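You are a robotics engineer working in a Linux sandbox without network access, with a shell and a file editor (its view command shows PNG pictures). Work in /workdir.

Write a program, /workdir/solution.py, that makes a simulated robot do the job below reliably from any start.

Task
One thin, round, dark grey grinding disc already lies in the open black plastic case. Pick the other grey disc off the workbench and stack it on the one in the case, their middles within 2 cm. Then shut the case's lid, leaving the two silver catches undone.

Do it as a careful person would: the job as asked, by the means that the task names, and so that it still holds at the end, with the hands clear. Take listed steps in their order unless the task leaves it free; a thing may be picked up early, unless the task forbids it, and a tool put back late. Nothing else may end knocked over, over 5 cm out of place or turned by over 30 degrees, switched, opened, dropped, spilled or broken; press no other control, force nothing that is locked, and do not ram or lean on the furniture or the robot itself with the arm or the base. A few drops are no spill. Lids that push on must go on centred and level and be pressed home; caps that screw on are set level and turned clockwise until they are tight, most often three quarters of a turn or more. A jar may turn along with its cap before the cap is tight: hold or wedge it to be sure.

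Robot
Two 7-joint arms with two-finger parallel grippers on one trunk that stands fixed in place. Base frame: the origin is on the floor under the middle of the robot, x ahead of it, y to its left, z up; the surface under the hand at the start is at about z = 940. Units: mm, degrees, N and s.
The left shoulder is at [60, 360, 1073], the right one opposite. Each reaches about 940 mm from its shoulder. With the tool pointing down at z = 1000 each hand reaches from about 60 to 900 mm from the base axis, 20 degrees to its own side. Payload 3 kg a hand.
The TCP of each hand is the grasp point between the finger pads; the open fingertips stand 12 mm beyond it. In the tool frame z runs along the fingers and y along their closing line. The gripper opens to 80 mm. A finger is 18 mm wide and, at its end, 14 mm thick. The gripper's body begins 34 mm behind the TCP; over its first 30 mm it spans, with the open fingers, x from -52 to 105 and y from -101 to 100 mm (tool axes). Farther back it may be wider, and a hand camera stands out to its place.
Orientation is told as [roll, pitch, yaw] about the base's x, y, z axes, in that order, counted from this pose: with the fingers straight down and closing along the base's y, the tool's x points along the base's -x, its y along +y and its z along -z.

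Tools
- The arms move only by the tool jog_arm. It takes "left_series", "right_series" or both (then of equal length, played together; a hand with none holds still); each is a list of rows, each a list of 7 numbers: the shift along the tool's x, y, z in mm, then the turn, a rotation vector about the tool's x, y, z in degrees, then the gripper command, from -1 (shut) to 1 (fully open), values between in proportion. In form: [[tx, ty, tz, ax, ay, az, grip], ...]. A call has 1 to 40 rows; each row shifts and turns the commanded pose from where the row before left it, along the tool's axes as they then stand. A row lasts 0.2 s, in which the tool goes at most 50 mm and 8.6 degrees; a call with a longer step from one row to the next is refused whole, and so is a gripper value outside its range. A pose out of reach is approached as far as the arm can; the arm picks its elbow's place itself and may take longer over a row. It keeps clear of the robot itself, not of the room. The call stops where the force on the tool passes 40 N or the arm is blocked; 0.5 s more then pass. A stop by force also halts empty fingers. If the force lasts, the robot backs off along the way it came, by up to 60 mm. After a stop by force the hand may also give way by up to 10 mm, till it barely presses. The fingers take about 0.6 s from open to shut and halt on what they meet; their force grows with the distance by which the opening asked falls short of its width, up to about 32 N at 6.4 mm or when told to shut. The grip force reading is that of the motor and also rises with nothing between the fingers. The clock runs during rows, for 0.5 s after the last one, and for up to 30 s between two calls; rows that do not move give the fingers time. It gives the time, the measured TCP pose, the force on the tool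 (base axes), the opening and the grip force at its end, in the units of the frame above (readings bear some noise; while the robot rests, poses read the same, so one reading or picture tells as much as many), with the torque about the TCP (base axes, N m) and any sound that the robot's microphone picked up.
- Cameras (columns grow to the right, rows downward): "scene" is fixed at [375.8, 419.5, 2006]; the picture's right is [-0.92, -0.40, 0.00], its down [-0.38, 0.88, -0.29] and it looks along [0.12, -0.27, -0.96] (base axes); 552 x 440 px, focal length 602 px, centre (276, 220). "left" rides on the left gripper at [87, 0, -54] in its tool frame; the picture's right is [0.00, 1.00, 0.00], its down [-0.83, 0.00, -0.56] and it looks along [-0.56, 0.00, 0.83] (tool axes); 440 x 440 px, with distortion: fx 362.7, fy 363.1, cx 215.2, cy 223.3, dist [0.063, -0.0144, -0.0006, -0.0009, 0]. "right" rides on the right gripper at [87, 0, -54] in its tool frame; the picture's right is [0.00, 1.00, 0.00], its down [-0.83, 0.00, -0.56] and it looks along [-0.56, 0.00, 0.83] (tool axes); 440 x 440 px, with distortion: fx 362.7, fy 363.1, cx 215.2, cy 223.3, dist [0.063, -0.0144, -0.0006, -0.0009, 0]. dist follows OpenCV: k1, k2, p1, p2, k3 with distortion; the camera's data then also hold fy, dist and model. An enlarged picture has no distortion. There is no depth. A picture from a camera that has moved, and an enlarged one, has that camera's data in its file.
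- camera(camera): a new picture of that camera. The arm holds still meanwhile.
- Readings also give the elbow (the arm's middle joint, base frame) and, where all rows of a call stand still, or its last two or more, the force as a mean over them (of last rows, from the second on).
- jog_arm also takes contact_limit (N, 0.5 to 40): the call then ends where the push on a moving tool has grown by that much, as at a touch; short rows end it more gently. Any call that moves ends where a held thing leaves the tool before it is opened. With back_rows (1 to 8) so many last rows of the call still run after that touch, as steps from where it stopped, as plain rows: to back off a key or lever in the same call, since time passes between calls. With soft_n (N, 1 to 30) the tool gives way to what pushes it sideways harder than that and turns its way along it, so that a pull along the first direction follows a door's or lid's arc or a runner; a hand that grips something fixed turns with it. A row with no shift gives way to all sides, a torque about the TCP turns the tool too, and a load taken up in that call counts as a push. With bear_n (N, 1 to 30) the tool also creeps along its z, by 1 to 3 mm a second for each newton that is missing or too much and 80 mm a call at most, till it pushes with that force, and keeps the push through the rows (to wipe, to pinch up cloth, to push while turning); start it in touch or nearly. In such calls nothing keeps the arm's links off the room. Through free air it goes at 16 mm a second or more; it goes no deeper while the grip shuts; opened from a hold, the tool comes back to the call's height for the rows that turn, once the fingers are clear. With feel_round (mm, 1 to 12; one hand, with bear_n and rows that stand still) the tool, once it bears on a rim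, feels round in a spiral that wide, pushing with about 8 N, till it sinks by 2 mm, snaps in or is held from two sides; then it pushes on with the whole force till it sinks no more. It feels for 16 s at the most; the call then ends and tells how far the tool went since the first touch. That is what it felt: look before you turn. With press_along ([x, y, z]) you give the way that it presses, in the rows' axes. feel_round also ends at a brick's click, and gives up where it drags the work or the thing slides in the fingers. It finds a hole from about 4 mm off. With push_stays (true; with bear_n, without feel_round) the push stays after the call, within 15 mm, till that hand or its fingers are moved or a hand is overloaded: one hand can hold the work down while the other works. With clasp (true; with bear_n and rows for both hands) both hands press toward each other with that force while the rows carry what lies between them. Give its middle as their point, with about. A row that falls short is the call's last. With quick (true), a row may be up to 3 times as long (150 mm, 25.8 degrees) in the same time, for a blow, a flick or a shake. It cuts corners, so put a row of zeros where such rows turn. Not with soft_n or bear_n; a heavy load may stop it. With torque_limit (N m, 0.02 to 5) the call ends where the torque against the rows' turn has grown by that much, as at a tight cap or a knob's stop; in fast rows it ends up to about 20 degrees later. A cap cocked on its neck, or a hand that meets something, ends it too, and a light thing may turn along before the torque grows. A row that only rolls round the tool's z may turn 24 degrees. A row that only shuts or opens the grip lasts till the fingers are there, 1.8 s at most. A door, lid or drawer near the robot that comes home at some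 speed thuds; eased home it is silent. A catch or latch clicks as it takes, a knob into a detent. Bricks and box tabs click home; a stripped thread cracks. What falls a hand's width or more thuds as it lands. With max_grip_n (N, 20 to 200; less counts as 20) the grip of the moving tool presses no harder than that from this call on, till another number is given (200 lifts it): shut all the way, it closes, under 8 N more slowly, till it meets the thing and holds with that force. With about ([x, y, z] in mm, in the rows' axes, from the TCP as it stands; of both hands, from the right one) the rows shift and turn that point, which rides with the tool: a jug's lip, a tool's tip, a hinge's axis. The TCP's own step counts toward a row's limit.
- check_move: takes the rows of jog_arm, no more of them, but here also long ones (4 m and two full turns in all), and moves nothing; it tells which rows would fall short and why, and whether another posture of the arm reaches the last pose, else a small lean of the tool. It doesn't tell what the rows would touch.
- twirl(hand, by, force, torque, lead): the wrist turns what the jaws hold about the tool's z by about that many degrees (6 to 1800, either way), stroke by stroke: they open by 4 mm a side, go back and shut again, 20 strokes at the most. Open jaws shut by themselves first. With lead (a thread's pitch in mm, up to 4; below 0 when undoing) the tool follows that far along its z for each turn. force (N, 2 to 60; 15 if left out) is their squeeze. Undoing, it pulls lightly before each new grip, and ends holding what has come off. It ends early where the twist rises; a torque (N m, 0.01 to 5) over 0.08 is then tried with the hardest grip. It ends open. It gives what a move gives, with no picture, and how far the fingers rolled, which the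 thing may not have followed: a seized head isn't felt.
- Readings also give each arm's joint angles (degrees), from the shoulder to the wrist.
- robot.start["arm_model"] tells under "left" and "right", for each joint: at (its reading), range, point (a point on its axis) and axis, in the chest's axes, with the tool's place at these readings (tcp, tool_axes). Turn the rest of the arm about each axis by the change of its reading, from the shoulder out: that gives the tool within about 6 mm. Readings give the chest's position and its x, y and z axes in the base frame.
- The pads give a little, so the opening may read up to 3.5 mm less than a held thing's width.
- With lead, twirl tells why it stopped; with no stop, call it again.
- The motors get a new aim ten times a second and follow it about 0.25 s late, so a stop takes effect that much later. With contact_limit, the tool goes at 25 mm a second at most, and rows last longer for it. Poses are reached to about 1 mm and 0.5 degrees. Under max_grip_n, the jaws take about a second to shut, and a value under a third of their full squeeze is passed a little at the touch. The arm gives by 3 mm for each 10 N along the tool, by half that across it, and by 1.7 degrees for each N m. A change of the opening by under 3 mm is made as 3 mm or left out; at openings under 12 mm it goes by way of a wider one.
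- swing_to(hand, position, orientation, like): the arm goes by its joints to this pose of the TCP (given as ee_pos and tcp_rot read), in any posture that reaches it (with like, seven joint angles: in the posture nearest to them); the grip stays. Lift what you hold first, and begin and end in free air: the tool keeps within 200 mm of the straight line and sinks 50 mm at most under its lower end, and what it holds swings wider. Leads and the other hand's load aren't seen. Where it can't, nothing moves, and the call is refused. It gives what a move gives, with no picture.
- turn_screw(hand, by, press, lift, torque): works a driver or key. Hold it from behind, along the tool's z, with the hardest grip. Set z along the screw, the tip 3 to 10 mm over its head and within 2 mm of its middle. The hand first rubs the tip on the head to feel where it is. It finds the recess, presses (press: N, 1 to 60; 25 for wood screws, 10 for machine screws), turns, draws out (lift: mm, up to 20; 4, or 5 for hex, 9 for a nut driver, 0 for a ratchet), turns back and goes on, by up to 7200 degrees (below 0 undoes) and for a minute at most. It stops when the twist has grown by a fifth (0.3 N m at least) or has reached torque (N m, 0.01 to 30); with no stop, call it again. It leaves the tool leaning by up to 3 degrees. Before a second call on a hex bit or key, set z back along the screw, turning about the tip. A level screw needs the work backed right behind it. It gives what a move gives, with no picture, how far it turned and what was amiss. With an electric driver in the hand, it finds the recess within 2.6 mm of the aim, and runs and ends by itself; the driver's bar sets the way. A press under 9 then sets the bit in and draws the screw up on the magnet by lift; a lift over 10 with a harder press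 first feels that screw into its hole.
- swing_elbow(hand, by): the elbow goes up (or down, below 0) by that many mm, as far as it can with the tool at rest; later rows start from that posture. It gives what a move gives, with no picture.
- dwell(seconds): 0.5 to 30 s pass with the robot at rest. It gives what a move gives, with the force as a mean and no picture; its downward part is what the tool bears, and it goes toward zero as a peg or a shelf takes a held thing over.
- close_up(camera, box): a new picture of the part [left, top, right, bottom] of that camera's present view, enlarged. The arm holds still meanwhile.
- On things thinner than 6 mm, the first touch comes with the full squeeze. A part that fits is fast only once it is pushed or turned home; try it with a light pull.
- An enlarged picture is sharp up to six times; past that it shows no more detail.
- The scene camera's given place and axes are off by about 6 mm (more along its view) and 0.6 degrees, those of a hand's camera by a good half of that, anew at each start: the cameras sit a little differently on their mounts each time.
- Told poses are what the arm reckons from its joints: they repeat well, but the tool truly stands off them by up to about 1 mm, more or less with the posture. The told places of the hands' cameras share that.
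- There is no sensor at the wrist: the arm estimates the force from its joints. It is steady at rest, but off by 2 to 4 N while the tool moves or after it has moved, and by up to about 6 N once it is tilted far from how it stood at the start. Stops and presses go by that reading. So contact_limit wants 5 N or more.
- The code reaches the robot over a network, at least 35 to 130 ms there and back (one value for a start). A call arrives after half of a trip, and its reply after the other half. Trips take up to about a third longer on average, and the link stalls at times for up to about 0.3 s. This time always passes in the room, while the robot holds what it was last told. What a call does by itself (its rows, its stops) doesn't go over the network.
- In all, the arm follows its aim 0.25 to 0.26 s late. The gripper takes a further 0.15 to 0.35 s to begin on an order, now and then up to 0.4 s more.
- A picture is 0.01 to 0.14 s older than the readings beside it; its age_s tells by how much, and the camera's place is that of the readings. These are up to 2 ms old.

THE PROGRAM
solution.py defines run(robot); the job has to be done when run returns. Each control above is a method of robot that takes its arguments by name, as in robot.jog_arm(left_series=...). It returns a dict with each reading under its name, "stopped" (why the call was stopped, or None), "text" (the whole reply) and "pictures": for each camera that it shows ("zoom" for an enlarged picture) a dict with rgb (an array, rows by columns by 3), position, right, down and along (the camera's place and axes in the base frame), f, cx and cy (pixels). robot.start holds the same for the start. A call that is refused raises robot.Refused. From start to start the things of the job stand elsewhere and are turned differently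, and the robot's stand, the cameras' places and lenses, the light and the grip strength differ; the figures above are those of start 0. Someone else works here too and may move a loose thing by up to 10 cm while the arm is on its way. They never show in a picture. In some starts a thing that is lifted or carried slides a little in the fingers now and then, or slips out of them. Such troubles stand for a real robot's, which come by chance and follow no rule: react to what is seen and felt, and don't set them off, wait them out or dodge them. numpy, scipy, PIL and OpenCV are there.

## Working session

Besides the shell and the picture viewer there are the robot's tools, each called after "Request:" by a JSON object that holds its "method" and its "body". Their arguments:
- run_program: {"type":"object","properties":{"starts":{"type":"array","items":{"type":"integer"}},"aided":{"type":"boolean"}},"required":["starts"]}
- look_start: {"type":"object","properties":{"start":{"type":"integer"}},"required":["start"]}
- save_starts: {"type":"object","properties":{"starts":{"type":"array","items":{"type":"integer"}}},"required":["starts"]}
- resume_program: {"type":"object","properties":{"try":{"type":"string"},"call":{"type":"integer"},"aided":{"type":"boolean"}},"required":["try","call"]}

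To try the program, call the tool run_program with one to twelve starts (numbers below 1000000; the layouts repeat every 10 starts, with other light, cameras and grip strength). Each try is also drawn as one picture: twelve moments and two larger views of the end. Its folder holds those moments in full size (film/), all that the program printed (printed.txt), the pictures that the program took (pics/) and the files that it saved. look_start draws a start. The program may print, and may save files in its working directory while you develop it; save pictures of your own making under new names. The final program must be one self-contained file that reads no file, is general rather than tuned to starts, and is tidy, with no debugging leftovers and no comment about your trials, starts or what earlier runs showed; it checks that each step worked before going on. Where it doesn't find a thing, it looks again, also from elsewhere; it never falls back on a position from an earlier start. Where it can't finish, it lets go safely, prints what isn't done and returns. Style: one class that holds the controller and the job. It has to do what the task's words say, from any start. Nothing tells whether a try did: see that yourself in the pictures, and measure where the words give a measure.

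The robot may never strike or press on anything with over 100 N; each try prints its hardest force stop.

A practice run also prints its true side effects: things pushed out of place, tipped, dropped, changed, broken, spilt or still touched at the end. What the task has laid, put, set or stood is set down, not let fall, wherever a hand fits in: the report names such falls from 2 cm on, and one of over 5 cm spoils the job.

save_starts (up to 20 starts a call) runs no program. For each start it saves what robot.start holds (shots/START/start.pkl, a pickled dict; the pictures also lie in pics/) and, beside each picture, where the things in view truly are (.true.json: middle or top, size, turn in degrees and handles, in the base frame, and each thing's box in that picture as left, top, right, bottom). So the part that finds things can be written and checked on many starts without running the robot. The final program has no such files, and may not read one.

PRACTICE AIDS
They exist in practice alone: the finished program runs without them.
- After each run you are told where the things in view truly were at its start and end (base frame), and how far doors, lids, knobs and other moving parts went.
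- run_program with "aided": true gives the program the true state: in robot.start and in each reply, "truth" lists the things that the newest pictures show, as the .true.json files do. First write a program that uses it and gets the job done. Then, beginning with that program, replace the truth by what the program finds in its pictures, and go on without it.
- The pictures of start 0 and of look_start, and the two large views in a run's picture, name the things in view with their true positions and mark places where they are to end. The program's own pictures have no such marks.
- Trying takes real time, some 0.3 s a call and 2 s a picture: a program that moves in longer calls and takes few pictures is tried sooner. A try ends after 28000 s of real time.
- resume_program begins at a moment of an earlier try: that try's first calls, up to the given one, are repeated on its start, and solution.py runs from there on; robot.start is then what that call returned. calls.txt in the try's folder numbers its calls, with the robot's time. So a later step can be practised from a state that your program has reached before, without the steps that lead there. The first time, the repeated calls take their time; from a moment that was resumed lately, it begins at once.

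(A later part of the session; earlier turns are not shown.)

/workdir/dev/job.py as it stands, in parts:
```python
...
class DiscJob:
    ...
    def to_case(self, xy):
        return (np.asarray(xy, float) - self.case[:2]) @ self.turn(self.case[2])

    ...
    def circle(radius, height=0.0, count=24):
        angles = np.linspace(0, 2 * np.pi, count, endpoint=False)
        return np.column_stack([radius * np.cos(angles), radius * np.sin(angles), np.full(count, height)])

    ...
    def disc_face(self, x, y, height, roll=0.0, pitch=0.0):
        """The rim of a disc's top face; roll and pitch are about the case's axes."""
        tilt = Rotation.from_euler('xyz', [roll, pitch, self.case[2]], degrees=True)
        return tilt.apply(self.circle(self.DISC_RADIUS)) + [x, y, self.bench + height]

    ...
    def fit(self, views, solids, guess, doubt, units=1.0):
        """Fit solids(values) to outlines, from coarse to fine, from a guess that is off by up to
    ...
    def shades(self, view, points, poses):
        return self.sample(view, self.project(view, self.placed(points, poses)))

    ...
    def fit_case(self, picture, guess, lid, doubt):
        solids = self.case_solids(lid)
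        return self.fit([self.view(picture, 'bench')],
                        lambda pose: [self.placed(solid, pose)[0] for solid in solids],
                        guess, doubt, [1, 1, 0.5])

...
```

```bash
cd /workdir && wc -l dev/job.py && sed -n 1,330p dev/job.py
```

```text
843 dev/job.py
"""Stack the loose grinding disc on the one in the case, then shut the case's lid."""
import itertools

import cv2
import numpy as np
from scipy import ndimage, optimize
from scipy.spatial.transform import Rotation


class DiscJob:
    """The controller and the job. Lengths are in mm and angles in degrees.

    Heights count from the bench. The case's pose is (x, y, heading); its own frame has x toward
    the hinge and y along the hinge. The hand works with its camera on the side away from the
    lid, so that the fingers close along the case.
    """

    DISC_RADIUS, DISC_THICKNESS = 30.0, 5.0
    # Heights of the case's rim and of the tops of the first and the second disc in it.
    CASE_HEIGHT, FIRST_TOP, SECOND_TOP = 55.0, 9.0, 14.0
    HINGE, LID_THICKNESS, LID_OPEN = np.array([66.0, 56.0]), 26.5, 110
    # Ground plans as (x low, x high, y low, y high), in the case's frame or in the hand's.
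    CASE_PLAN, LID_PLAN, LID_TOP_PLAN = (-95, 140, -108, 108), (78, 140, -108, 108), (105, 130, -95, 95)
    HAND_PLAN = (-110, 52, -101, 101)
    FINGERTIP = 12.4
    # How far the two discs' middles may lie apart.
    STACKED = 10.0
    ARM_REACH, WRIST_BACK, WRIST_UP = 712.0, 88.0, 207.0
    # Heights of the TCP.
    OVERVIEW, TRAVEL, INSPECT, HOVER, CARRY, PEEK = 300.0, 250.0, 170.0, 115.0, 76.0, 38.0

    def __init__(self, robot):
        self.robot = robot
        self.now = dict(robot.start)
        self.bench = 940.0
        self.hand = 'left'
        self.openings = {'left': 80, 'right': 80}
        self.mount_error = np.zeros(3)
        self.case = None
        self.lower_disc = np.zeros(2)
        self.loose_disc = None
        self.in_hand = np.zeros(2)
        self.grasp_turn = 0
        self.carried = False
        self.upside_down = False

    # ------------------------------------------------------------------ frames

    @staticmethod
    def turn(angle):
        c, s = np.cos(np.radians(angle)), np.sin(np.radians(angle))
        return np.array([[c, -s], [s, c]])

    @staticmethod
    def tool_axes(roll, pitch, yaw):
        axes = Rotation.from_euler('xyz', [roll, pitch, yaw], degrees=True).as_matrix()
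        return axes @ np.diag([-1.0, 1.0, -1.0])

    def from_case(self, xy):
        return self.case[:2] + np.asarray(xy, float) @ self.turn(self.case[2]).T

    def to_case(self, xy):
        return (np.asarray(xy, float) - self.case[:2]) @ self.turn(self.case[2])

    def over_case(self, xy):
        return bool((np.abs(self.to_case(xy)) < [65, 105]).all())

    def placed(self, points, poses):
        """A thing's points in the base frame, for each pose (x, y, heading) on the bench."""
        poses = np.atleast_2d(poses)
        xy = poses[:, None, :2] + points[:, :2] @ self.turn(poses[:, 2]).T
        return np.dstack([xy, np.broadcast_to(self.bench + points[:, 2], xy.shape[:2])])

    @property
    def side(self):
        return 1 if self.hand == 'left' else -1

    @property
    def xy(self):
        return np.array(self.now[self.hand + '_ee_pos'][:2])

    @property
    def height(self):
        return self.now[self.hand + '_ee_pos'][2] - self.bench

    @property
    def yaw(self):
        return self.now[self.hand + '_tcp_rot'][2]

    @property
    def axes(self):
        return self.tool_axes(*self.now[self.hand + '_tcp_rot'])

    @property
    def joints(self):
        return np.array(self.now[self.hand + '_joint angles'])

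    @property
    def holding(self):
        width = self.now[self.hand + '_gripper_width']
        return self.openings[self.hand] == 0 and abs(width - 2 * self.DISC_RADIUS + 2) < 4

    # ------------------------------------------------------------------ moving

    def call(self, control, **arguments):
        reply = getattr(self.robot, control)(**arguments)
        self.now.update(reply)
        return reply

    def jog(self, rows, **limits):
        """Play rows of shift and turn with the present opening. Tell if they were stopped."""
        rows = [[*map(float, row), self.openings[self.hand] / 40 - 1] for row in rows]
        for first in range(0, len(rows), 40):
            series = {self.hand + '_series': rows[first:first + 40]}
            if self.call('jog_arm', **series, **limits)['stopped']:
                return True
        return False

    def leg(self, xy, height, yaw=None, step=49.0, roll=0.0, pitch=0.0):
        """A straight piece of the TCP's way: its end pose and the longest step on it."""
        axes = self.tool_axes(roll, pitch, self.yaw if yaw is None else yaw)
        return np.array([*xy, self.bench + height]), axes, step

    def reachable(self, xy, height):
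        """The place nearest to xy that the hand, pointing down, reaches at that height."""
        shoulder = np.add(self.now['chest position'], self.robot.start['arm_model'][self.hand]['point'][0])
        wrist = self.bench + height + self.WRIST_UP - shoulder[2]
        reach = np.sqrt(self.ARM_REACH ** 2 - wrist ** 2) + self.WRIST_BACK
        offset = xy - shoulder[:2]
        return shoulder[:2] + offset * min(1.0, reach / np.linalg.norm(offset))

    def shift(self, by, step):
        """A leg by that much from where the hand is, without turning."""
        return np.add(self.now[self.hand + '_ee_pos'], by), self.axes, step

    def try_move(self, *legs, **limits):
        """Move along the legs. Tell if the arm was stopped on the way."""
        place, axes, rows = np.array(self.now[self.hand + '_ee_pos']), self.axes, []
        for goal, goal_axes, step in legs:
            turn = Rotation.from_matrix(axes.T @ goal_axes).as_rotvec(degrees=True)
            count = int(max(np.linalg.norm(goal - place) / step, np.linalg.norm(turn) / 8.4)) + 1
            for _ in range(count):
                rows.append([*(axes.T @ (goal - place) / count), *(turn / count)])
                axes = axes @ Rotation.from_rotvec(turn / count, degrees=True).as_matrix()
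            place = goal
        return self.jog(rows, **limits)

    def move(self, *legs):
        """Move through free air, unless the hand is there already."""
        if len(legs) == 1 and np.linalg.norm(legs[0][0] - self.now[self.hand + '_ee_pos']) < 1.5 \
                and np.allclose(legs[0][1], self.axes, atol=0.01):
            return
        stopped = self.try_move(*legs)
        if stopped or np.linalg.norm(legs[-1][0] - self.now[self.hand + '_ee_pos']) > 10:
            raise RuntimeError('the arm does not get to where it has to go')

    def touch_down(self, lowest, force=6):
        """Sink gently, to that height at most. Tell if something was felt."""
        return self.try_move(self.shift([0, 0, lowest - self.height], 1.0), contact_limit=force)

    def leg_up(self, height):
        return self.shift([*(self.reachable(self.xy, height) - self.xy), height - self.height], 25)

    def rise(self, height):
        if height > self.height:
            self.move(self.leg_up(height))

    def set_opening(self, opening):
        if opening != self.openings[self.hand]:
            self.openings[self.hand] = opening
            self.jog(np.zeros((2, 6)))

    def change_hands(self):
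        self.hand = 'right' if self.hand == 'left' else 'left'

    def park(self):
        """Take the empty hand back and out of the other one's way."""
        self.move(self.shift(-60 * self.axes[:, 2], 25),
                  self.leg(self.from_case([-40, self.side * 280]), self.OVERVIEW, self.case[2]))

    def arm_shape(self, joints):
        """The TCP, its axes, the elbow's lean toward the robot's middle and the two flanks of the
        wrist, at joint angles."""
        model = self.robot.start['arm_model'][self.hand]
        axes, origin = np.array(self.now['chest axes']).T, np.array(self.now['chest position'])
        points, pivots = [], []
        for point, axis, angle in zip(model['point'], model['axis'], joints - model['at']):
            points.append(axes @ point + origin)
            pivots.append(axes @ axis)
            turn = Rotation.from_rotvec(np.multiply(axis, angle), degrees=True).as_matrix()
            axes, origin = axes @ turn, origin + axes @ (point - turn @ point)
        line = (points[5] - points[0]) / np.linalg.norm(points[5] - points[0])
        elbow, across = points[3] - points[0], np.cross(line, [0, 0, 1])
        lean = np.degrees(np.arctan2(self.side * elbow @ across, elbow @ np.cross(across, line)))
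        flanks = points[5] + np.outer([-80, 80], pivots[5])
        return axes @ model['tcp'] + origin, axes @ np.array(model['tool_axes']).T, lean, flanks

    def lean_elbow(self, wanted):
        """Lean the elbow toward the robot's middle, in small swings, with the tool at rest."""
        joints = self.joints
        place, axes, lean, _ = self.arm_shape(joints)
        pose = {'position': self.now[self.hand + '_ee_pos'], 'orientation': [0.0, 0.0, self.yaw]}
        low, high = np.array(self.robot.start['arm_model'][self.hand]['range']).T

        def misfit(angles, goal):
            tcp, tcp_axes, leaning, _ = self.arm_shape(angles)
            twist = Rotation.from_matrix(axes.T @ tcp_axes).as_rotvec(degrees=True)
            return np.r_[tcp - place, 5 * twist, leaning - goal]

        for goal in np.linspace(lean, wanted, int((abs(wanted - lean) + 17) / 25) + 1)[1:]:
            joints = optimize.least_squares(misfit, np.clip(joints, low + 5, high - 5), args=(goal,),
                                            bounds=(low + 4, high - 4)).x
            if self.call('swing_to', hand=self.hand, like=joints.tolist(), **pose)['stopped']:
                raise RuntimeError('the elbow is blocked')

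    # ------------------------------------------------------------------ room for the hand

    def gap(self, points, plan):
        """The least distance of points from a ground plan of the case."""
        points = self.to_case(points[..., :2])
        beyond = np.maximum(np.array(plan[::2]) - points, points - np.array(plan[1::2]))
        return np.linalg.norm(np.maximum(beyond, 0), axis=-1).min()

    def hand_points(self, poses):
        """The hand's ground plan at poses (x, y, yaw)."""
        x0, x1, y0, y1 = self.HAND_PLAN
        return self.placed(np.mgrid[x0:x1:9j, y0:y1:11j, 0:1].reshape(3, -1).T, poses)

    def misses_lid(self, start, end):
        return self.gap(self.hand_points(np.linspace(start, end, 20)), self.LID_PLAN) > 10

    def wrist_over_lid(self):
        return self.gap(self.arm_shape(self.joints)[3], self.LID_TOP_PLAN) < 35

    def grasp_yaw(self, xy):
        """The best yaw at which the hand fits down beside the case, or None."""
        for turn in sorted(range(-120, 121, 5), key=lambda turn: abs(turn - self.grasp_turn)):
            if self.gap(self.hand_points([*xy, self.case[2] + turn]), self.CASE_PLAN) > 12:
                return self.case[2] + turn
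        return None

    def within_walls(self, xy, half_length=42):
        """The place nearest to xy at which the hand fits down into the case."""
        return self.from_case(np.clip(self.to_case(xy), [-32, -half_length], [16, half_length]))

    def way_round_lid(self, end):
        """The quickest way, as poses (x, y, yaw), to a pose at carrying height."""
        start = np.array([*self.xy, self.yaw])
        ways = [[start, end]]
        for x, y, part in itertools.product(range(-20, 321, 20), range(-450, 451, 30), (0, 0.5, 1)):
            ways.append([start, [*self.from_case([x, y]), start[2] + part * (end[2] - start[2])], end])

        def duration(way):
            steps = np.diff(way, axis=0)
            return np.maximum(np.hypot(*steps[:, :2].T) / 49, abs(steps[:, 2]) / 8.4).sum() + len(way)

        for way in sorted(ways, key=duration):
            if all(self.misses_lid(a, b) for a, b in zip(way, way[1:])):
                return way[1:]
        raise RuntimeError('there is no way round the lid')

    def travel(self, xy, height, yaw):
        """Take the empty hand to a pose, or as near as it reaches, over the lid if need be. Far to
        the side it goes only low and with the elbow leaning in, to keep the arm over the bench."""
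        def overhead(place):
            y = np.clip(place[1], self.case[1] - 280, self.case[1] + 280)
            return self.reachable(np.array([place[0], y]), self.TRAVEL)

        xy = self.reachable(xy, height)
        short = np.linalg.norm(xy - self.xy) < 150 and self.CARRY - 5 < self.height < self.TRAVEL - 5
        if not (short and self.misses_lid([*self.xy, self.yaw], [*xy, yaw])):
            lean = np.clip(0.35 * (self.side * (xy[1] - self.case[1]) - 130), 15, 60)
            self.rise(self.CARRY)
            self.move(self.leg(overhead(self.xy), max(self.height, self.TRAVEL)))
            if lean > 15:
                self.lean_elbow(lean)
            self.move(self.leg(overhead(xy), self.TRAVEL, yaw))
            if height < self.TRAVEL and not self.over_case(xy):
                self.lean_elbow(lean)
        self.move(self.leg(xy, height, yaw, step=25))

    # ------------------------------------------------------------------ seeing

    def picture(self):
        """A picture from the working hand, with the camera where it truly sits."""
        picture = self.call('camera', camera=self.hand)['pictures'][self.hand]
        return {**picture, 'position': picture['position'] - self.axes @ self.mount_error}

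    def scene(self):
        return self.call('camera', camera='scene')['pictures']['scene']

    @staticmethod
    def project(picture, points):
        axes = np.array([picture['right'], picture['down'], picture['along']])
        seen = (points - picture['position']) @ axes.T
        flat = seen[..., :2] / np.maximum(seen[..., 2:], 1.0)
        k1, k2 = picture.get('dist', (0, 0))[:2]
        square = np.minimum((flat ** 2).sum(axis=-1, keepdims=True), 1.0)
        focal = [picture['f'], picture.get('fy', picture['f'])]
        return flat * (1 + k1 * square + k2 * square ** 2) * focal + [picture['cx'], picture['cy']]

    @staticmethod
    def view(picture, ground):
        """The picture with a shade that is low on grey things against brown wood (ground
        'bench') or on a grey disc against black plastic (ground 'case')."""
        rgb = np.log(cv2.GaussianBlur(picture['rgb'].astype(np.float32), (0, 0), 0.8) + 8)
        red, blue = rgb[..., 0], rgb[..., 2]
        return {**picture, 'shade': 2 * red - blue if ground == 'bench' else -2 * blue}

    @staticmethod
    def sample(view, pixels):
        return ndimage.map_coordinates(view['shade'], pixels.T[::-1], order=1, cval=np.nan).T

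    @staticmethod
    def circle(radius, height=0.0, count=24):
        angles = np.linspace(0, 2 * np.pi, count, endpoint=False)
        return np.column_stack([radius * np.cos(angles), radius * np.sin(angles), np.full(count, height)])

    def case_solids(self, lid):
        """The corner points of the body and of the lid at that angle, in the case's frame."""
        def slab(half, *heights):
            ring = self.circle(11)[:, :2] @ self.turn(7.5)
            plan = ring + np.sign(ring) * (np.array(half) - 11)
            return np.vstack([np.column_stack([plan, np.full(len(plan), z)]) for z in heights])

        cover = slab((63, 101.5), self.HINGE[1] + 5, self.HINGE[1] + 22)
        cover[:, ::2] = self.HINGE + (cover[:, ::2] - self.HINGE) @ self.turn(lid)
        return slab((61, 103), 0, self.CASE_HEIGHT), cover

    def disc_face(self, x, y, height, roll=0.0, pitch=0.0):
```

```bash
cd /workdir && sed -n 330,900p dev/job.py
```

```text
    def disc_face(self, x, y, height, roll=0.0, pitch=0.0):
        """The rim of a disc's top face; roll and pitch are about the case's axes."""
        tilt = Rotation.from_euler('xyz', [roll, pitch, self.case[2]], degrees=True)
        return tilt.apply(self.circle(self.DISC_RADIUS)) + [x, y, self.bench + height]

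    def outline_steps(self, view, solids, reach):
        """The rise in shade across 96 points of each convex solid's outline, measured that many
        pixels to both sides. It is 0 out of view and nan where another solid adjoins."""
        hulls = [cv2.convexHull(self.project(view, solid).astype(np.float32))[:, 0] for solid in solids]
        sides = [np.roll(hull, -1, axis=0) - hull for hull in hulls]
        steps = []
        for own, hull in enumerate(hulls):
            lengths = np.linalg.norm(sides[own], axis=1) + 1e-6
            ends = np.cumsum(lengths)
            along = (np.arange(96) + 0.5) / 96 * ends[-1]
            index = np.searchsorted(ends, along)
            heading = sides[own][index] / lengths[index, None]
            points = hull[index] + heading * (along - ends[index] + lengths[index])[:, None]
            out = reach * heading[:, ::-1] * [1, -1]
            step = np.nan_to_num(self.sample(view, points + out) - self.sample(view, points - out))
            for other in set(range(len(hulls))) - {own}:
                offsets = (points + out)[:, None] - hulls[other]
                inside = sides[other][:, 0] * offsets[..., 1] >= sides[other][:, 1] * offsets[..., 0]
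                step[inside.all(axis=1)] = np.nan
            steps.append(step)
        return np.array(steps)

    def fit(self, views, solids, guess, doubt, units=1.0):
        """Fit solids(values) to outlines, from coarse to fine, from a guess that is off by up to
        doubt. Give the values and the share of the free outline that shows."""
        def steps(values, reach):
            return np.hstack([self.outline_steps(view, solids(values), reach) for view in views])

        values = np.array(guess, float)
        scale = views[0]['f'] / np.linalg.norm(solids(values)[0].mean(axis=0) - views[0]['position'])
        widest = max(doubt * scale, 2.0)
        for reach in np.geomspace(widest, 1.5, int(np.log2(widest / 1.5)) + 2):
            simplex = values + np.eye(len(values) + 1, len(values), -1) * units * reach / scale
            values = optimize.minimize(
                lambda v: -np.nan_to_num(np.tanh(steps(v, reach))).mean(), values, method='Nelder-Mead',
                options={'initial_simplex': simplex, 'xatol': 0.1, 'fatol': 1e-3}).x
        found = steps(values, max(2.5, 1.5 * scale, widest / 8))
        return values, np.sum(found > 0.25) / np.isfinite(found).sum()

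    def shades(self, view, points, poses):
        return self.sample(view, self.project(view, self.placed(points, poses)))

    @staticmethod
    def peaks(poses, score, apart, count):
        """The poses with the best scores that lie that far apart."""
        found = []
        while len(found) < count and score.max() > 0.1:
            found.append(poses[score.argmax()])
            score[np.linalg.norm(poses - found[-1], axis=1) < apart] = -1
        return found

    def candidates(self, picture, poses, inside, outside, apart, count):
        """The poses at which a thing's points are most evenly darker than the bench round it."""
        view = self.view(picture, 'bench')
        inner, outer = self.shades(view, inside, poses), self.shades(view, outside, poses)
        seen = np.isfinite(inner).sum(axis=1, keepdims=True)
        mean = np.nansum(inner, axis=1, keepdims=True) / np.maximum(seen, 1)
        spread = np.nan_to_num(np.abs(inner - mean), nan=0.5).mean(axis=1)
        score = np.nan_to_num(np.tanh(2 * (outer - mean)), nan=0.3).mean(axis=1) - spread
        return self.peaks(poses, score, apart, count)

    def fit_case(self, picture, guess, lid, doubt):
        solids = self.case_solids(lid)
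        return self.fit([self.view(picture, 'bench')],
                        lambda pose: [self.placed(solid, pose)[0] for solid in solids],
                        guess, doubt, [1, 1, 0.5])

    def case_in(self, picture):
        """The pose of the open case, searched for anywhere on the bench, or None."""
        poses = np.mgrid[300:850:20, -500:500:20, -175:180:15].reshape(3, -1).T.astype(float)
        solids = self.case_solids(self.LID_OPEN)
        inside = np.vstack([0.75 * solid[::2] + 0.25 * solid.mean(axis=0) for solid in solids])
        corners = np.vstack(solids)[::2]
        outside = corners + (corners - corners.mean(axis=0)) * [0.3, 0.3, 0]
        fits = [self.fit_case(picture, pose, self.LID_OPEN, 20)
                for pose in self.candidates(picture, poses, inside, outside, 50, 10)]
        pose, share = max(fits, key=lambda fit: fit[1], default=(None, 0))
        return pose if share > 0.5 else None

    def fit_bench_disc(self, picture, guess, doubt):
        solid = np.vstack([self.circle(self.DISC_RADIUS, z) for z in (0, self.DISC_THICKNESS)])
        return self.fit([self.view(picture, 'bench')], lambda xy: self.placed(solid, [*xy, 0]), guess, doubt)

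    def bench_discs(self, picture, middle, span, least):
        """What looks like a disc lying on the bench, best first: at least that share of its
        outline shows."""
        poses = np.mgrid[-span:span:7, -span:span:7, 0:1].reshape(3, -1).T + [*middle, 0.0]
        poses = poses[(np.abs(self.to_case(poses[:, :2])) > [75, 115]).any(axis=1)]
        inside = np.vstack([self.circle(22, 3, 12), self.circle(11, 3, 6)])
        found = self.candidates(picture, poses, inside, self.circle(39, 0, 16), 40, 5)
        fits = sorted((self.fit_bench_disc(picture, pose[:2], 8) for pose in found), key=lambda fit: -fit[1])
        return [xy for xy, share in fits if share >= least]

    def disc_below(self, least=0.55):
        """The disc on the bench under the hand, or None."""
        return next(iter(self.bench_discs(self.picture(), self.xy, 200, least)), None)

    def disc_in_scene(self):
        """The disc on the bench as the fixed camera sees it, proved in a close-up, or None."""
        scene = self.scene()
        for xy in self.bench_discs(scene, [600, 0], 800, 0.7):
            rim = self.project(scene, self.placed(self.circle(70), [*xy, 0])[0])
            box = np.clip([rim.min(axis=0), rim.max(axis=0)], 0, scene['rgb'].shape[1::-1])
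            zoom = self.call('close_up', camera='scene', box=box.astype(int).ravel().tolist())
            xy, share = self.fit_bench_disc(zoom['pictures']['zoom'], xy, 4)
            if share > 0.75:
                return xy
        return None

    def case_discs(self, view, count):
        """Places in the case at which a disc may lie: those with the most of its rim showing."""
        spots = self.from_case(np.mgrid[-44:45:2, -80:81:2].reshape(2, -1).T)
        inner, outer = (self.shades(view, self.circle(self.DISC_RADIUS + side, 12), np.pad(spots, ((0, 0), (0, 1))))
                        for side in (-3, 3))
        return self.peaks(spots, np.nan_to_num(np.clip(outer - inner, 0, 0.6)).mean(axis=1), 12, count)

    def fit_face(self, views, guess, doubt):
        return self.fit(views, lambda face: [self.disc_face(*face)], guess, doubt, [1, 1, 2, 3, 3][:len(guess)])

    def on_floor(self, face):
        return face[2] < self.FIRST_TOP + self.DISC_THICKNESS / 3 and not face[3:].any()

    def shows_hole(self, view, face):
        """Tell if a face has the dark hole in its middle that only a disc's upper side has."""
        middle = np.mgrid[-6:6:25j, -6:6:25j, 0:1].reshape(3, -1).T + face[:3] + [0, 0, self.bench]
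        shade = self.sample(view, self.project(view, middle))
        return shade.max() - np.median(shade) > 0.6

    def lone_disc(self, picture):
        """The middle (x, y, height) of the top face of a single disc in the case, or None."""
        view = self.view(picture, 'case')
        for xy in self.case_discs(view, 3):
            face, share = self.fit_face([view], [*xy, self.FIRST_TOP], 4)
            if share > 0.85 and abs(face[2] - self.FIRST_TOP) < 25:
                return face
        return None

    # ------------------------------------------------------------------ finding things

    def clear_view(self):
        """Take both hands up and to their sides."""
        for self.hand in ('right', 'left'):
            self.rise(self.OVERVIEW)
            if self.side * self.xy[1] < 295:
                self.move(self.leg([self.xy[0], self.side * 300], self.height))

    def overviews(self):
        """Pictures of the bench: from the fixed camera, then with a hand at one place after another."""
        self.clear_view()
        yield self.scene()
        for y, hand in itertools.product((150, 0, 300), ('left', 'right')):
            self.clear_view()
            self.hand = hand
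            self.move(self.leg([380, self.side * y], self.height, 0))
            pictures = self.picture(), self.scene()
            self.clear_view()
            yield from pictures

    def find_case(self):
        """Find the case, and the loose disc if it shows, and choose the hand."""
        for picture in self.overviews():
            self.case = self.case_in(picture)
            if self.case is not None:
                disc = self.loose_disc = self.disc_in_scene()
                self.hand = 'left' if self.case[1] + (0 if disc is None else disc[1]) > 0 else 'right'
                if self.calibrate():
                    return
        raise RuntimeError('the open case with a disc in it is not to be seen')

    def calibrate(self):
        """Find how the hand's camera sits, from how the disc in the case seems to shift as the
        hand turns about it. Then measure the case. Tell if all that worked."""
        self.mount_error = np.zeros(3)
        place, faces, axes = self.from_case([-20, 0]), [], []
        for yaw in (self.case[2], self.case[2] + 60 * self.side):
            self.travel(place, self.INSPECT, yaw)
            faces.append(self.lone_disc(self.picture()))
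            if faces[-1] is None:
                return False
            axes.append(self.axes[:2, :2])
            place = faces[0][:2] + self.turn(60 * self.side) @ (self.xy - faces[0][:2])
        sideways = np.linalg.solve(axes[0] - axes[1], faces[0][:2] - faces[1][:2])
        if np.linalg.norm(sideways) > 20:
            return False
        along = self.FIRST_TOP - np.mean(faces, axis=0)[2]
        self.mount_error = np.array([*sideways, along])
        lid = self.measure_case()
        self.lower_disc = faces[0][:2] - axes[0] @ sideways
        return lid is not None

    def measure_case(self):
        """Measure the case anew from above, searching for it if it has been moved. Give its lid's
        angle, or None if it isn't seen."""
        lower_disc = self.to_case(self.lower_disc)
        for _ in range(2):
            self.travel(self.from_case([-20, 0]), self.TRAVEL, self.case[2])
            picture = self.picture()
            fits = {lid: self.fit_case(picture, self.case, lid, 24) for lid in range(0, self.LID_OPEN + 1, 10)}
            lid = max(fits, key=lambda angle: fits[angle][1])
            seen = fits[lid][1] > 0.55
            pose = fits[lid][0] if seen else self.case_in(picture)
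            if pose is not None:
                self.case = pose
                self.lower_disc = self.from_case(lower_disc)
            if seen:
                return lid
        return None

    def search_bench(self):
        """Look for the loose disc from one place after another."""
        for x, y, turn in ((0, 0, 0), (0, 180, 0), (0, 200, 50), (150, 250, 20), (60, 260, 100),
                           (0, 0, -50), (250, 0, 0)):
            self.travel(self.from_case([x, self.side * y]), self.TRAVEL, self.case[2] + self.side * turn)
            found = self.bench_discs(self.picture(), self.xy, 500, 0.8)
            disc = found[0] if found else self.disc_in_scene()
            if disc is not None:
                return disc
        raise RuntimeError('the loose disc is not to be seen')

    def inspect_case(self, set_down):
        """Look into the case from two places and note where the lower disc lies, if it shows. Give
        the top face (x, y, height, roll, pitch) of the other disc, or None if that isn't in there.
        Where it has just been set down, a single face that shows is its own."""
        def apart(face):
            return np.linalg.norm(face[:2] - self.lower_disc)

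        views, fits = [], []
        for y in (-38, 38):
            self.travel(self.from_case([14, y]), self.INSPECT, self.case[2])
            views.append(self.view(self.picture(), 'case'))
        for xy in [self.lower_disc, *(xy for view in views for xy in self.case_discs(view, 3))]:
            level = np.pad(self.fit_face(views, [*xy, 12], 5)[0], (0, 2))
            tilted, share = self.fit_face(views, level, 3)
            fits.append((tilted if np.hypot(*tilted[3:]) > 4.6 else level, share))
        lower = [face for face, share in fits
                 if self.on_floor(face) and share > (0.45 if apart(face) < self.DISC_RADIUS else 0.66)]
        self.lower_disc = min(lower, key=apart)[:2] if lower else self.lower_disc
        clear = [face for face, share in sorted(fits, key=lambda fit: -fit[1]) if share > 0.66]
        upper = [face for face in clear if apart(face) > self.DISC_RADIUS or not self.on_floor(face)]
        face = next(iter(upper + clear if set_down else upper), None)
        self.upside_down = face is not None and not any(self.shows_hole(view, face) for view in views)
        return face

    # ------------------------------------------------------------------ the disc

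    def drag(self, start, top, by, **tilt):
        """From hovering nearby, slide a disc with the shut fingertips bearing on its top."""
        self.set_opening(0)
        self.move(self.leg(self.xy, self.HOVER, **tilt),
                  self.leg(start, top + self.FINGERTIP + 10, step=10, **tilt))
        if self.touch_down(top + self.FINGERTIP - 12):
            self.try_move(self.shift([*by, 0], 6), bear_n=6)
        self.rise(self.HOVER)
        self.set_opening(80)

    def too_far(self, disc):
        return np.linalg.norm(disc - self.reachable(disc, self.CARRY)) > 1

    def drag_into_room(self, disc):
        """Slide the disc on the bench well into reach and away from the case's end, with the
        wrist leaning off the lid. Give its place as last seen, or None."""
        x, y = self.to_case(disc)
        away = np.sign(y)
        if abs(y) < 115:
            raise RuntimeError('the hand has no room at the loose disc')
        if self.too_far(disc):
            yaw, tilt = self.case[2], {'roll': -12 * away, 'pitch': -10}
        else:
            yaw, tilt = self.case[2] - 90 * away, {'pitch': -15}
        self.travel(self.from_case([x, away * max(abs(y), 185)]), self.HOVER, yaw)
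        seen = self.disc_below()
        if seen is None or np.linalg.norm(seen - disc) > 5:
            return seen
        by = self.reachable(self.from_case([x, away * max(abs(y) + 20, 270)]), self.INSPECT) - seen
        self.drag(seen + 14 * by / np.linalg.norm(by), self.DISC_THICKNESS, by, **tilt)
        seen = self.disc_below()
        self.measure_case()
        return seen

    def grip_on_bench(self, disc):
        """Try to close the fingers on the disc, looking again on the way down, since it may be
        moved. Give its place as last seen, or None."""
        yaw = self.grasp_yaw(disc)
        if yaw is None or self.too_far(disc):
            return self.drag_into_room(disc)
        self.travel(disc, self.HOVER, yaw)
        seen = self.disc_below()
        if seen is None or np.linalg.norm(seen - disc) > 5:
            return seen
        if self.wrist_over_lid():
            return self.drag_into_room(seen)
        self.move(self.leg(seen, self.PEEK, yaw, step=12))
        disc = self.disc_below()
        if disc is not None and np.linalg.norm(seen - disc) < 5:
            if not self.try_move(self.leg(disc, self.FINGERTIP + 9, yaw, step=4), contact_limit=10):
                self.touch_down(self.FINGERTIP - 6)
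            if self.height < self.FINGERTIP + 2.5:
                self.set_opening(0)
            disc = self.disc_below(least=0.3) if self.holding else None
            if disc is not None:
                self.in_hand = (disc - self.xy) @ self.turn(self.yaw)
                if abs(self.in_hand[0]) < 7:
                    return disc
            self.set_opening(80)
            self.grasp_turn = {0: -45, -45: 45, 45: 0}[self.grasp_turn]
        self.rise(self.HOVER)
        return self.disc_below()

    def drag_in_case(self, middle, top, goal, lead=0):
        """Slide a disc in the case to a goal, bearing on it that far off its middle. Tell if
        there was a way to go."""
        by = goal - middle
        if np.linalg.norm(by) < 5:
            return False
        start = self.within_walls(self.within_walls(goal + lead, 68) - by, 68)
        self.travel(start, self.HOVER, self.case[2])
        self.drag(start, top, self.within_walls(start + by, 68) - start)
        return True

    def drag_lower_disc(self, goal):
        middle, self.lower_disc = self.lower_disc, goal
        return self.drag_in_case(middle, self.FIRST_TOP, goal)

    def rearrange_case(self, face, set_down):
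        """Slide a disc in the case if need be: the upper one onto the lower one where nothing else
        props it up (a little off its middle, if it is still to be gripped), or either so that the
        fingers have room. Tell if one was slid."""
        middle, rim = face[:2], self.disc_face(*face)
        heights, distances = rim[:, 2] - self.bench, np.linalg.norm(rim[:, :2] - self.lower_disc, axis=1)
        apart = np.linalg.norm(self.lower_disc - middle) + 1e-6
        toward, gap = (self.lower_disc - middle) / apart, apart - 2 * self.DISC_RADIUS
        if self.on_floor(face):
            end = np.sign(self.to_case(self.lower_disc)[1] - self.to_case(middle)[1])
            return (self.drag_lower_disc(self.from_case([22, 66 * end]))
                    or self.drag_in_case(middle, self.FIRST_TOP, self.from_case([-26, 24 * end])))
        if gap < -3 and heights[distances > self.DISC_RADIUS].max(initial=0) < self.SECOND_TOP + 2.5:
            inward = np.clip(abs(self.to_case(self.lower_disc)[1]) - 11, 0, 37)
            goal = self.lower_disc if set_down else self.within_walls(self.lower_disc, inward)
            return self.drag_in_case(middle, heights.max(), goal, toward * np.clip(apart - 20, 0, 20))
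        if -3 < gap < 19 and heights[distances.argmin()] < self.SECOND_TOP:
            return self.drag_lower_disc(self.within_walls(self.lower_disc + toward * (25 - gap), 68))
        return self.drag_in_case(middle, heights.max(), self.within_walls(middle, 41))

    def grip_in_case(self, face):
        """Try to close the fingers on a disc that has fallen into the case. The hand leans with
        the disc, but far only where its low end then stays inside the walls."""
        x, y = self.to_case(self.within_walls(face[:2], 43))
        most = 12 if y * np.sign(face[3]) > 10 else 3
        roll = np.clip(face[3], -most, most)
        tcp = self.from_case([x, y - 10 * np.sin(np.radians(roll))])
        tips = face[2] - 3 if self.on_floor(face) else max(face[2] - 3.5, self.FIRST_TOP + 1)
        self.travel(tcp, self.HOVER, self.case[2])
        self.set_opening(68)
        self.move(self.leg(tcp, self.CARRY + 10, self.case[2], 15, roll),
                  self.leg(tcp, tips + self.FINGERTIP + 14, self.case[2], 8, roll))
        if self.touch_down(tips + self.FINGERTIP, force=7):
            self.jog([[0, 0, -0.7, 0, 0, 0]])
        self.set_opening(0)
        self.in_hand = np.zeros(2)
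        if not self.holding:
            self.set_opening(68)
            self.rise(self.HOVER)
            self.set_opening(80)

    def set_on_lower_disc(self):
        """Carry the held disc to the one in the case and set it down. Tell if it got there."""
        heading = self.case[2]
        goal = self.within_walls(self.lower_disc - self.turn(heading) @ self.in_hand)
        rest = self.FIRST_TOP + self.FINGERTIP
        if self.over_case(self.xy):
            legs = [self.leg(self.xy, rest + 20, heading, 15), self.leg(goal, rest + 20, heading, 30)]
        else:
            way = self.way_round_lid(np.array([*goal, heading]))
            legs = [self.leg(self.xy, self.CARRY), *(self.leg(pose[:2], self.CARRY, pose[2]) for pose in way)]
        if not self.try_move(*legs, self.leg(goal, rest + 8, heading, 10)):
            self.touch_down(rest - 4)
        if self.holding and (self.height > rest + 14 or np.linalg.norm(self.xy - goal) > 10):
            raise RuntimeError('something is in the way of the disc')
        arrived = self.holding
        if arrived:
            self.jog([[0, 0, -1, 0, 0, 0]])
            self.set_opening(68)
        self.rise(self.HOVER)
        self.set_opening(80)
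        return arrived

    def pass_disc(self):
        """Let the other hand take the disc, fingertips to fingertips. Park the hand that is then
        empty, and go on with the one that has the disc."""
        overlap = self.DISC_THICKNESS + 1.5
        meeting = self.now[self.hand + '_ee_pos'] + self.axes[:, 2] * (2 * self.FINGERTIP - overlap)
        facing = self.axes[:, [1, 0, 2]] * [-self.side, -self.side, -1]
        self.change_hands()
        self.move((meeting - 60 * facing[:, 2], facing, 30))
        if not self.try_move((meeting, facing, 5), contact_limit=10):
            self.set_opening(0)
        if self.holding:
            self.change_hands()
        self.set_opening(80)
        self.park()
        self.change_hands()

    def turn_over(self):
        """Turn the held disc over by passing it to the other hand above the case, and set it down
        with that hand. Tell if it got onto the lower disc."""
        giver, self.upside_down = self.hand, False
        place = self.from_case([-20, -40 * self.side])
        above = self.leg(place, self.TRAVEL, self.case[2], 30)
        level = self.leg(place, self.TRAVEL, self.case[2], roll=-90 * self.side)
        try:
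            if not self.try_move(self.leg(self.xy, self.HOVER, self.case[2], 25), above, level):
                self.pass_disc()
            self.try_move(above)
            return self.holding and self.set_on_lower_disc()
        finally:
            self.let_go()
            if self.hand != giver:
                self.park()
                self.change_hands()

    def stack_disc(self):
        """Fetch the disc from wherever it lies, till it is seen to be set down on the other."""
        set_down = False
        for _ in range(20):
            if self.holding:
                self.carried = True
                set_down = self.turn_over() if self.upside_down else self.set_on_lower_disc()
                self.loose_disc = None if set_down else self.disc_below()
            elif self.loose_disc is not None:
                self.loose_disc = self.grip_on_bench(self.loose_disc)
            else:
                face = self.inspect_case(set_down) if self.carried else None
                set_down = set_down and not self.upside_down
                if face is None:
                    self.loose_disc = self.search_bench()
                elif set_down and np.linalg.norm(face[:2] - self.lower_disc) < self.STACKED:
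                    return
                elif not self.rearrange_case(face, set_down):
                    self.grip_in_case(face)
        raise RuntimeError('the disc does not get onto the other one')

    # ------------------------------------------------------------------ the lid

    def lid_leg(self, angle, step):
        """The leg to where the shut fingertips bear on the lid when it stands at that angle."""
        x, z = self.HINGE + self.turn(-angle) @ [-116, self.LID_THICKNESS + 2.5]
        return self.leg(self.from_case([x + 9, 0]), z + self.FINGERTIP, self.case[2], step)

    def shut_lid(self):
        """Push the lid over from behind with the shut fingertips and press it home."""
        shut = self.CASE_HEIGHT + self.LID_THICKNESS + self.FINGERTIP
        lid = self.measure_case()
        if lid is None:
            raise RuntimeError('the case is not to be seen')
        angles = np.arange(min(lid + 20, self.LID_OPEN + 10), 0, -5)
        behind = self.lid_leg(angles[0] + 2, 15)
        self.travel(behind[0][:2], self.TRAVEL, self.case[2])
        self.set_opening(0)
        self.move(behind)
        if not self.try_move(*(self.lid_leg(angle, 6) for angle in angles), contact_limit=25):
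            self.touch_down(shut - 8, force=15)
        pressed_home = abs(self.height - shut) < 3
        self.rise(self.TRAVEL)
        self.set_opening(80)
        if not (pressed_home and self.measure_case() == 0):
            raise RuntimeError('the lid does not shut')

    # ------------------------------------------------------------------ the job

    def back_off(self):
        """Lift the hand clear, and open it unless it holds the disc."""
        self.try_move(self.leg_up(max(self.HOVER, self.height + 20)))
        if not self.holding:
            self.set_opening(80)

    def let_go(self):
        """Set down whatever is held where the hand is, and back off."""
        if self.holding:
            self.touch_down(self.FINGERTIP - 2)
            self.set_opening(68)
        self.back_off()

    def persist(self, step):
        """Do a step. After a mishap back off, look at things anew and begin it again."""
        for _ in range(2):
            try:
                return step()
            except RuntimeError as mishap:
                print(f'Trying again: {mishap}.')
                self.back_off()
                self.measure_case()
                self.loose_disc = None
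        return step()

    def run(self):
        to_do = 'stack the disc and shut the lid'
        try:
            self.find_case()
            self.persist(self.stack_disc)
            to_do = 'shut the lid'
            self.persist(self.shut_lid)
            print('Done: the disc is stacked and the lid is shut.')
        except (RuntimeError, self.robot.Refused) as reason:
            self.let_go()
            print(f'Not done: {to_do}; {reason}.')


def run(robot):
    DiscJob(robot).run()
```

```bash
cd /workdir && python - <<'E'
s=open('dev/job.py').read()
a="inward = np.clip(abs(self.to_case(self.lower_disc)[1]) - 11, 0, 37)"
assert s.count(a)==1
s=s.replace(a,"inward = np.clip(abs(self.to_case(self.lower_disc)[1]) - 11, 26, 37)")
a='''        inner, outer = (self.shades(view, self.circle(self.DISC_RADIUS + side, 12), np.pad(spots, ((0, 0), (0, 1))))
                        for side in (-3, 3))
'''
assert s.count(a)==1
s=s.replace(a,'''        poses = np.pad(spots, ((0, 0), (0, 1)))
        inner, outer = (self.shades(view, self.circle(self.DISC_RADIUS + by, 12), poses) for by in (-3, 3))
''')
a='''        return self.fit(views, lambda face: [self.disc_face(*face)], guess, doubt, [1, 1, 2, 3, 3][:len(guess)])
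'''
assert s.count(a)==1
s=s.replace(a,'''        units = [1, 1, 2, 3, 3][:len(guess)]
        return self.fit(views, lambda face: [self.disc_face(*face)], guess, doubt, units)
''')
open('dev/job.py','w').write(s)
E
awk 'length>110{print FILENAME": "FNR": "length}' dev/job.py; python -m pyflakes dev/job.py 2>/dev/null; cp dev/job.py solution.py; python -c "import solution"; ls; ls tries 2>/dev/null | tail -3
```

```text
dev/job.py: 533: 111
dev
m_a.png
m_b.png
m_c.png
m_d.png
mont.py
pics
runs
shots
solution.py
start0
summ.py
v.png
v1.png
```

```bash
cd /workdir && sed -n 533p dev/job.py && python - <<'E'
s=open('dev/job.py').read()
a="            fits = {lid: self.fit_case(picture, self.case, lid, 24) for lid in range(0, self.LID_OPEN + 1, 10)}\n"
assert s.count(a)==1
s=s.replace(a,"            angles = range(0, self.LID_OPEN + 1, 10)\n            fits = {lid: self.fit_case(picture, self.case, lid, 24) for lid in angles}\n")
open('dev/job.py','w').write(s)
E
awk 'length>110{print FILENAME": "FNR": "length}' dev/job.py; cp dev/job.py solution.py; python -c "import solution"; cat summ.py
```

```text
            fits = {lid: self.fit_case(picture, self.case, lid, 24) for lid in range(0, self.LID_OPEN + 1, 10)}
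import json,glob,pickle,numpy as np
from PIL import Image
for s in range(20):
    d=pickle.load(open(f'shots/{s}/start.pkl','rb'))
    th={}
    for c in ['scene','left','right']:
        for t in json.load(open(f'shots/{s}/pics/000_{c}.true.json'))['things']:
            th[(t['name'],tuple(t['centre']))]=(t,th.get((t['name'],tuple(t['centre'])),(0,''))[1]+c[0])
    print('==',s,d['left_ee_pos'],d['right_ee_pos'],d['left_tcp_rot'],d['right_tcp_rot'],d['chest position'],d['pictures']['scene']['position'],d['pictures']['scene']['f'],d['pictures']['scene']['rgb'].shape)
    for k in sorted(th):
        t,c=th[k]
        print('  ',c,{a:b for a,b in t.items() if a not in('box','own_corners','moves','corners','shut_open')})
```

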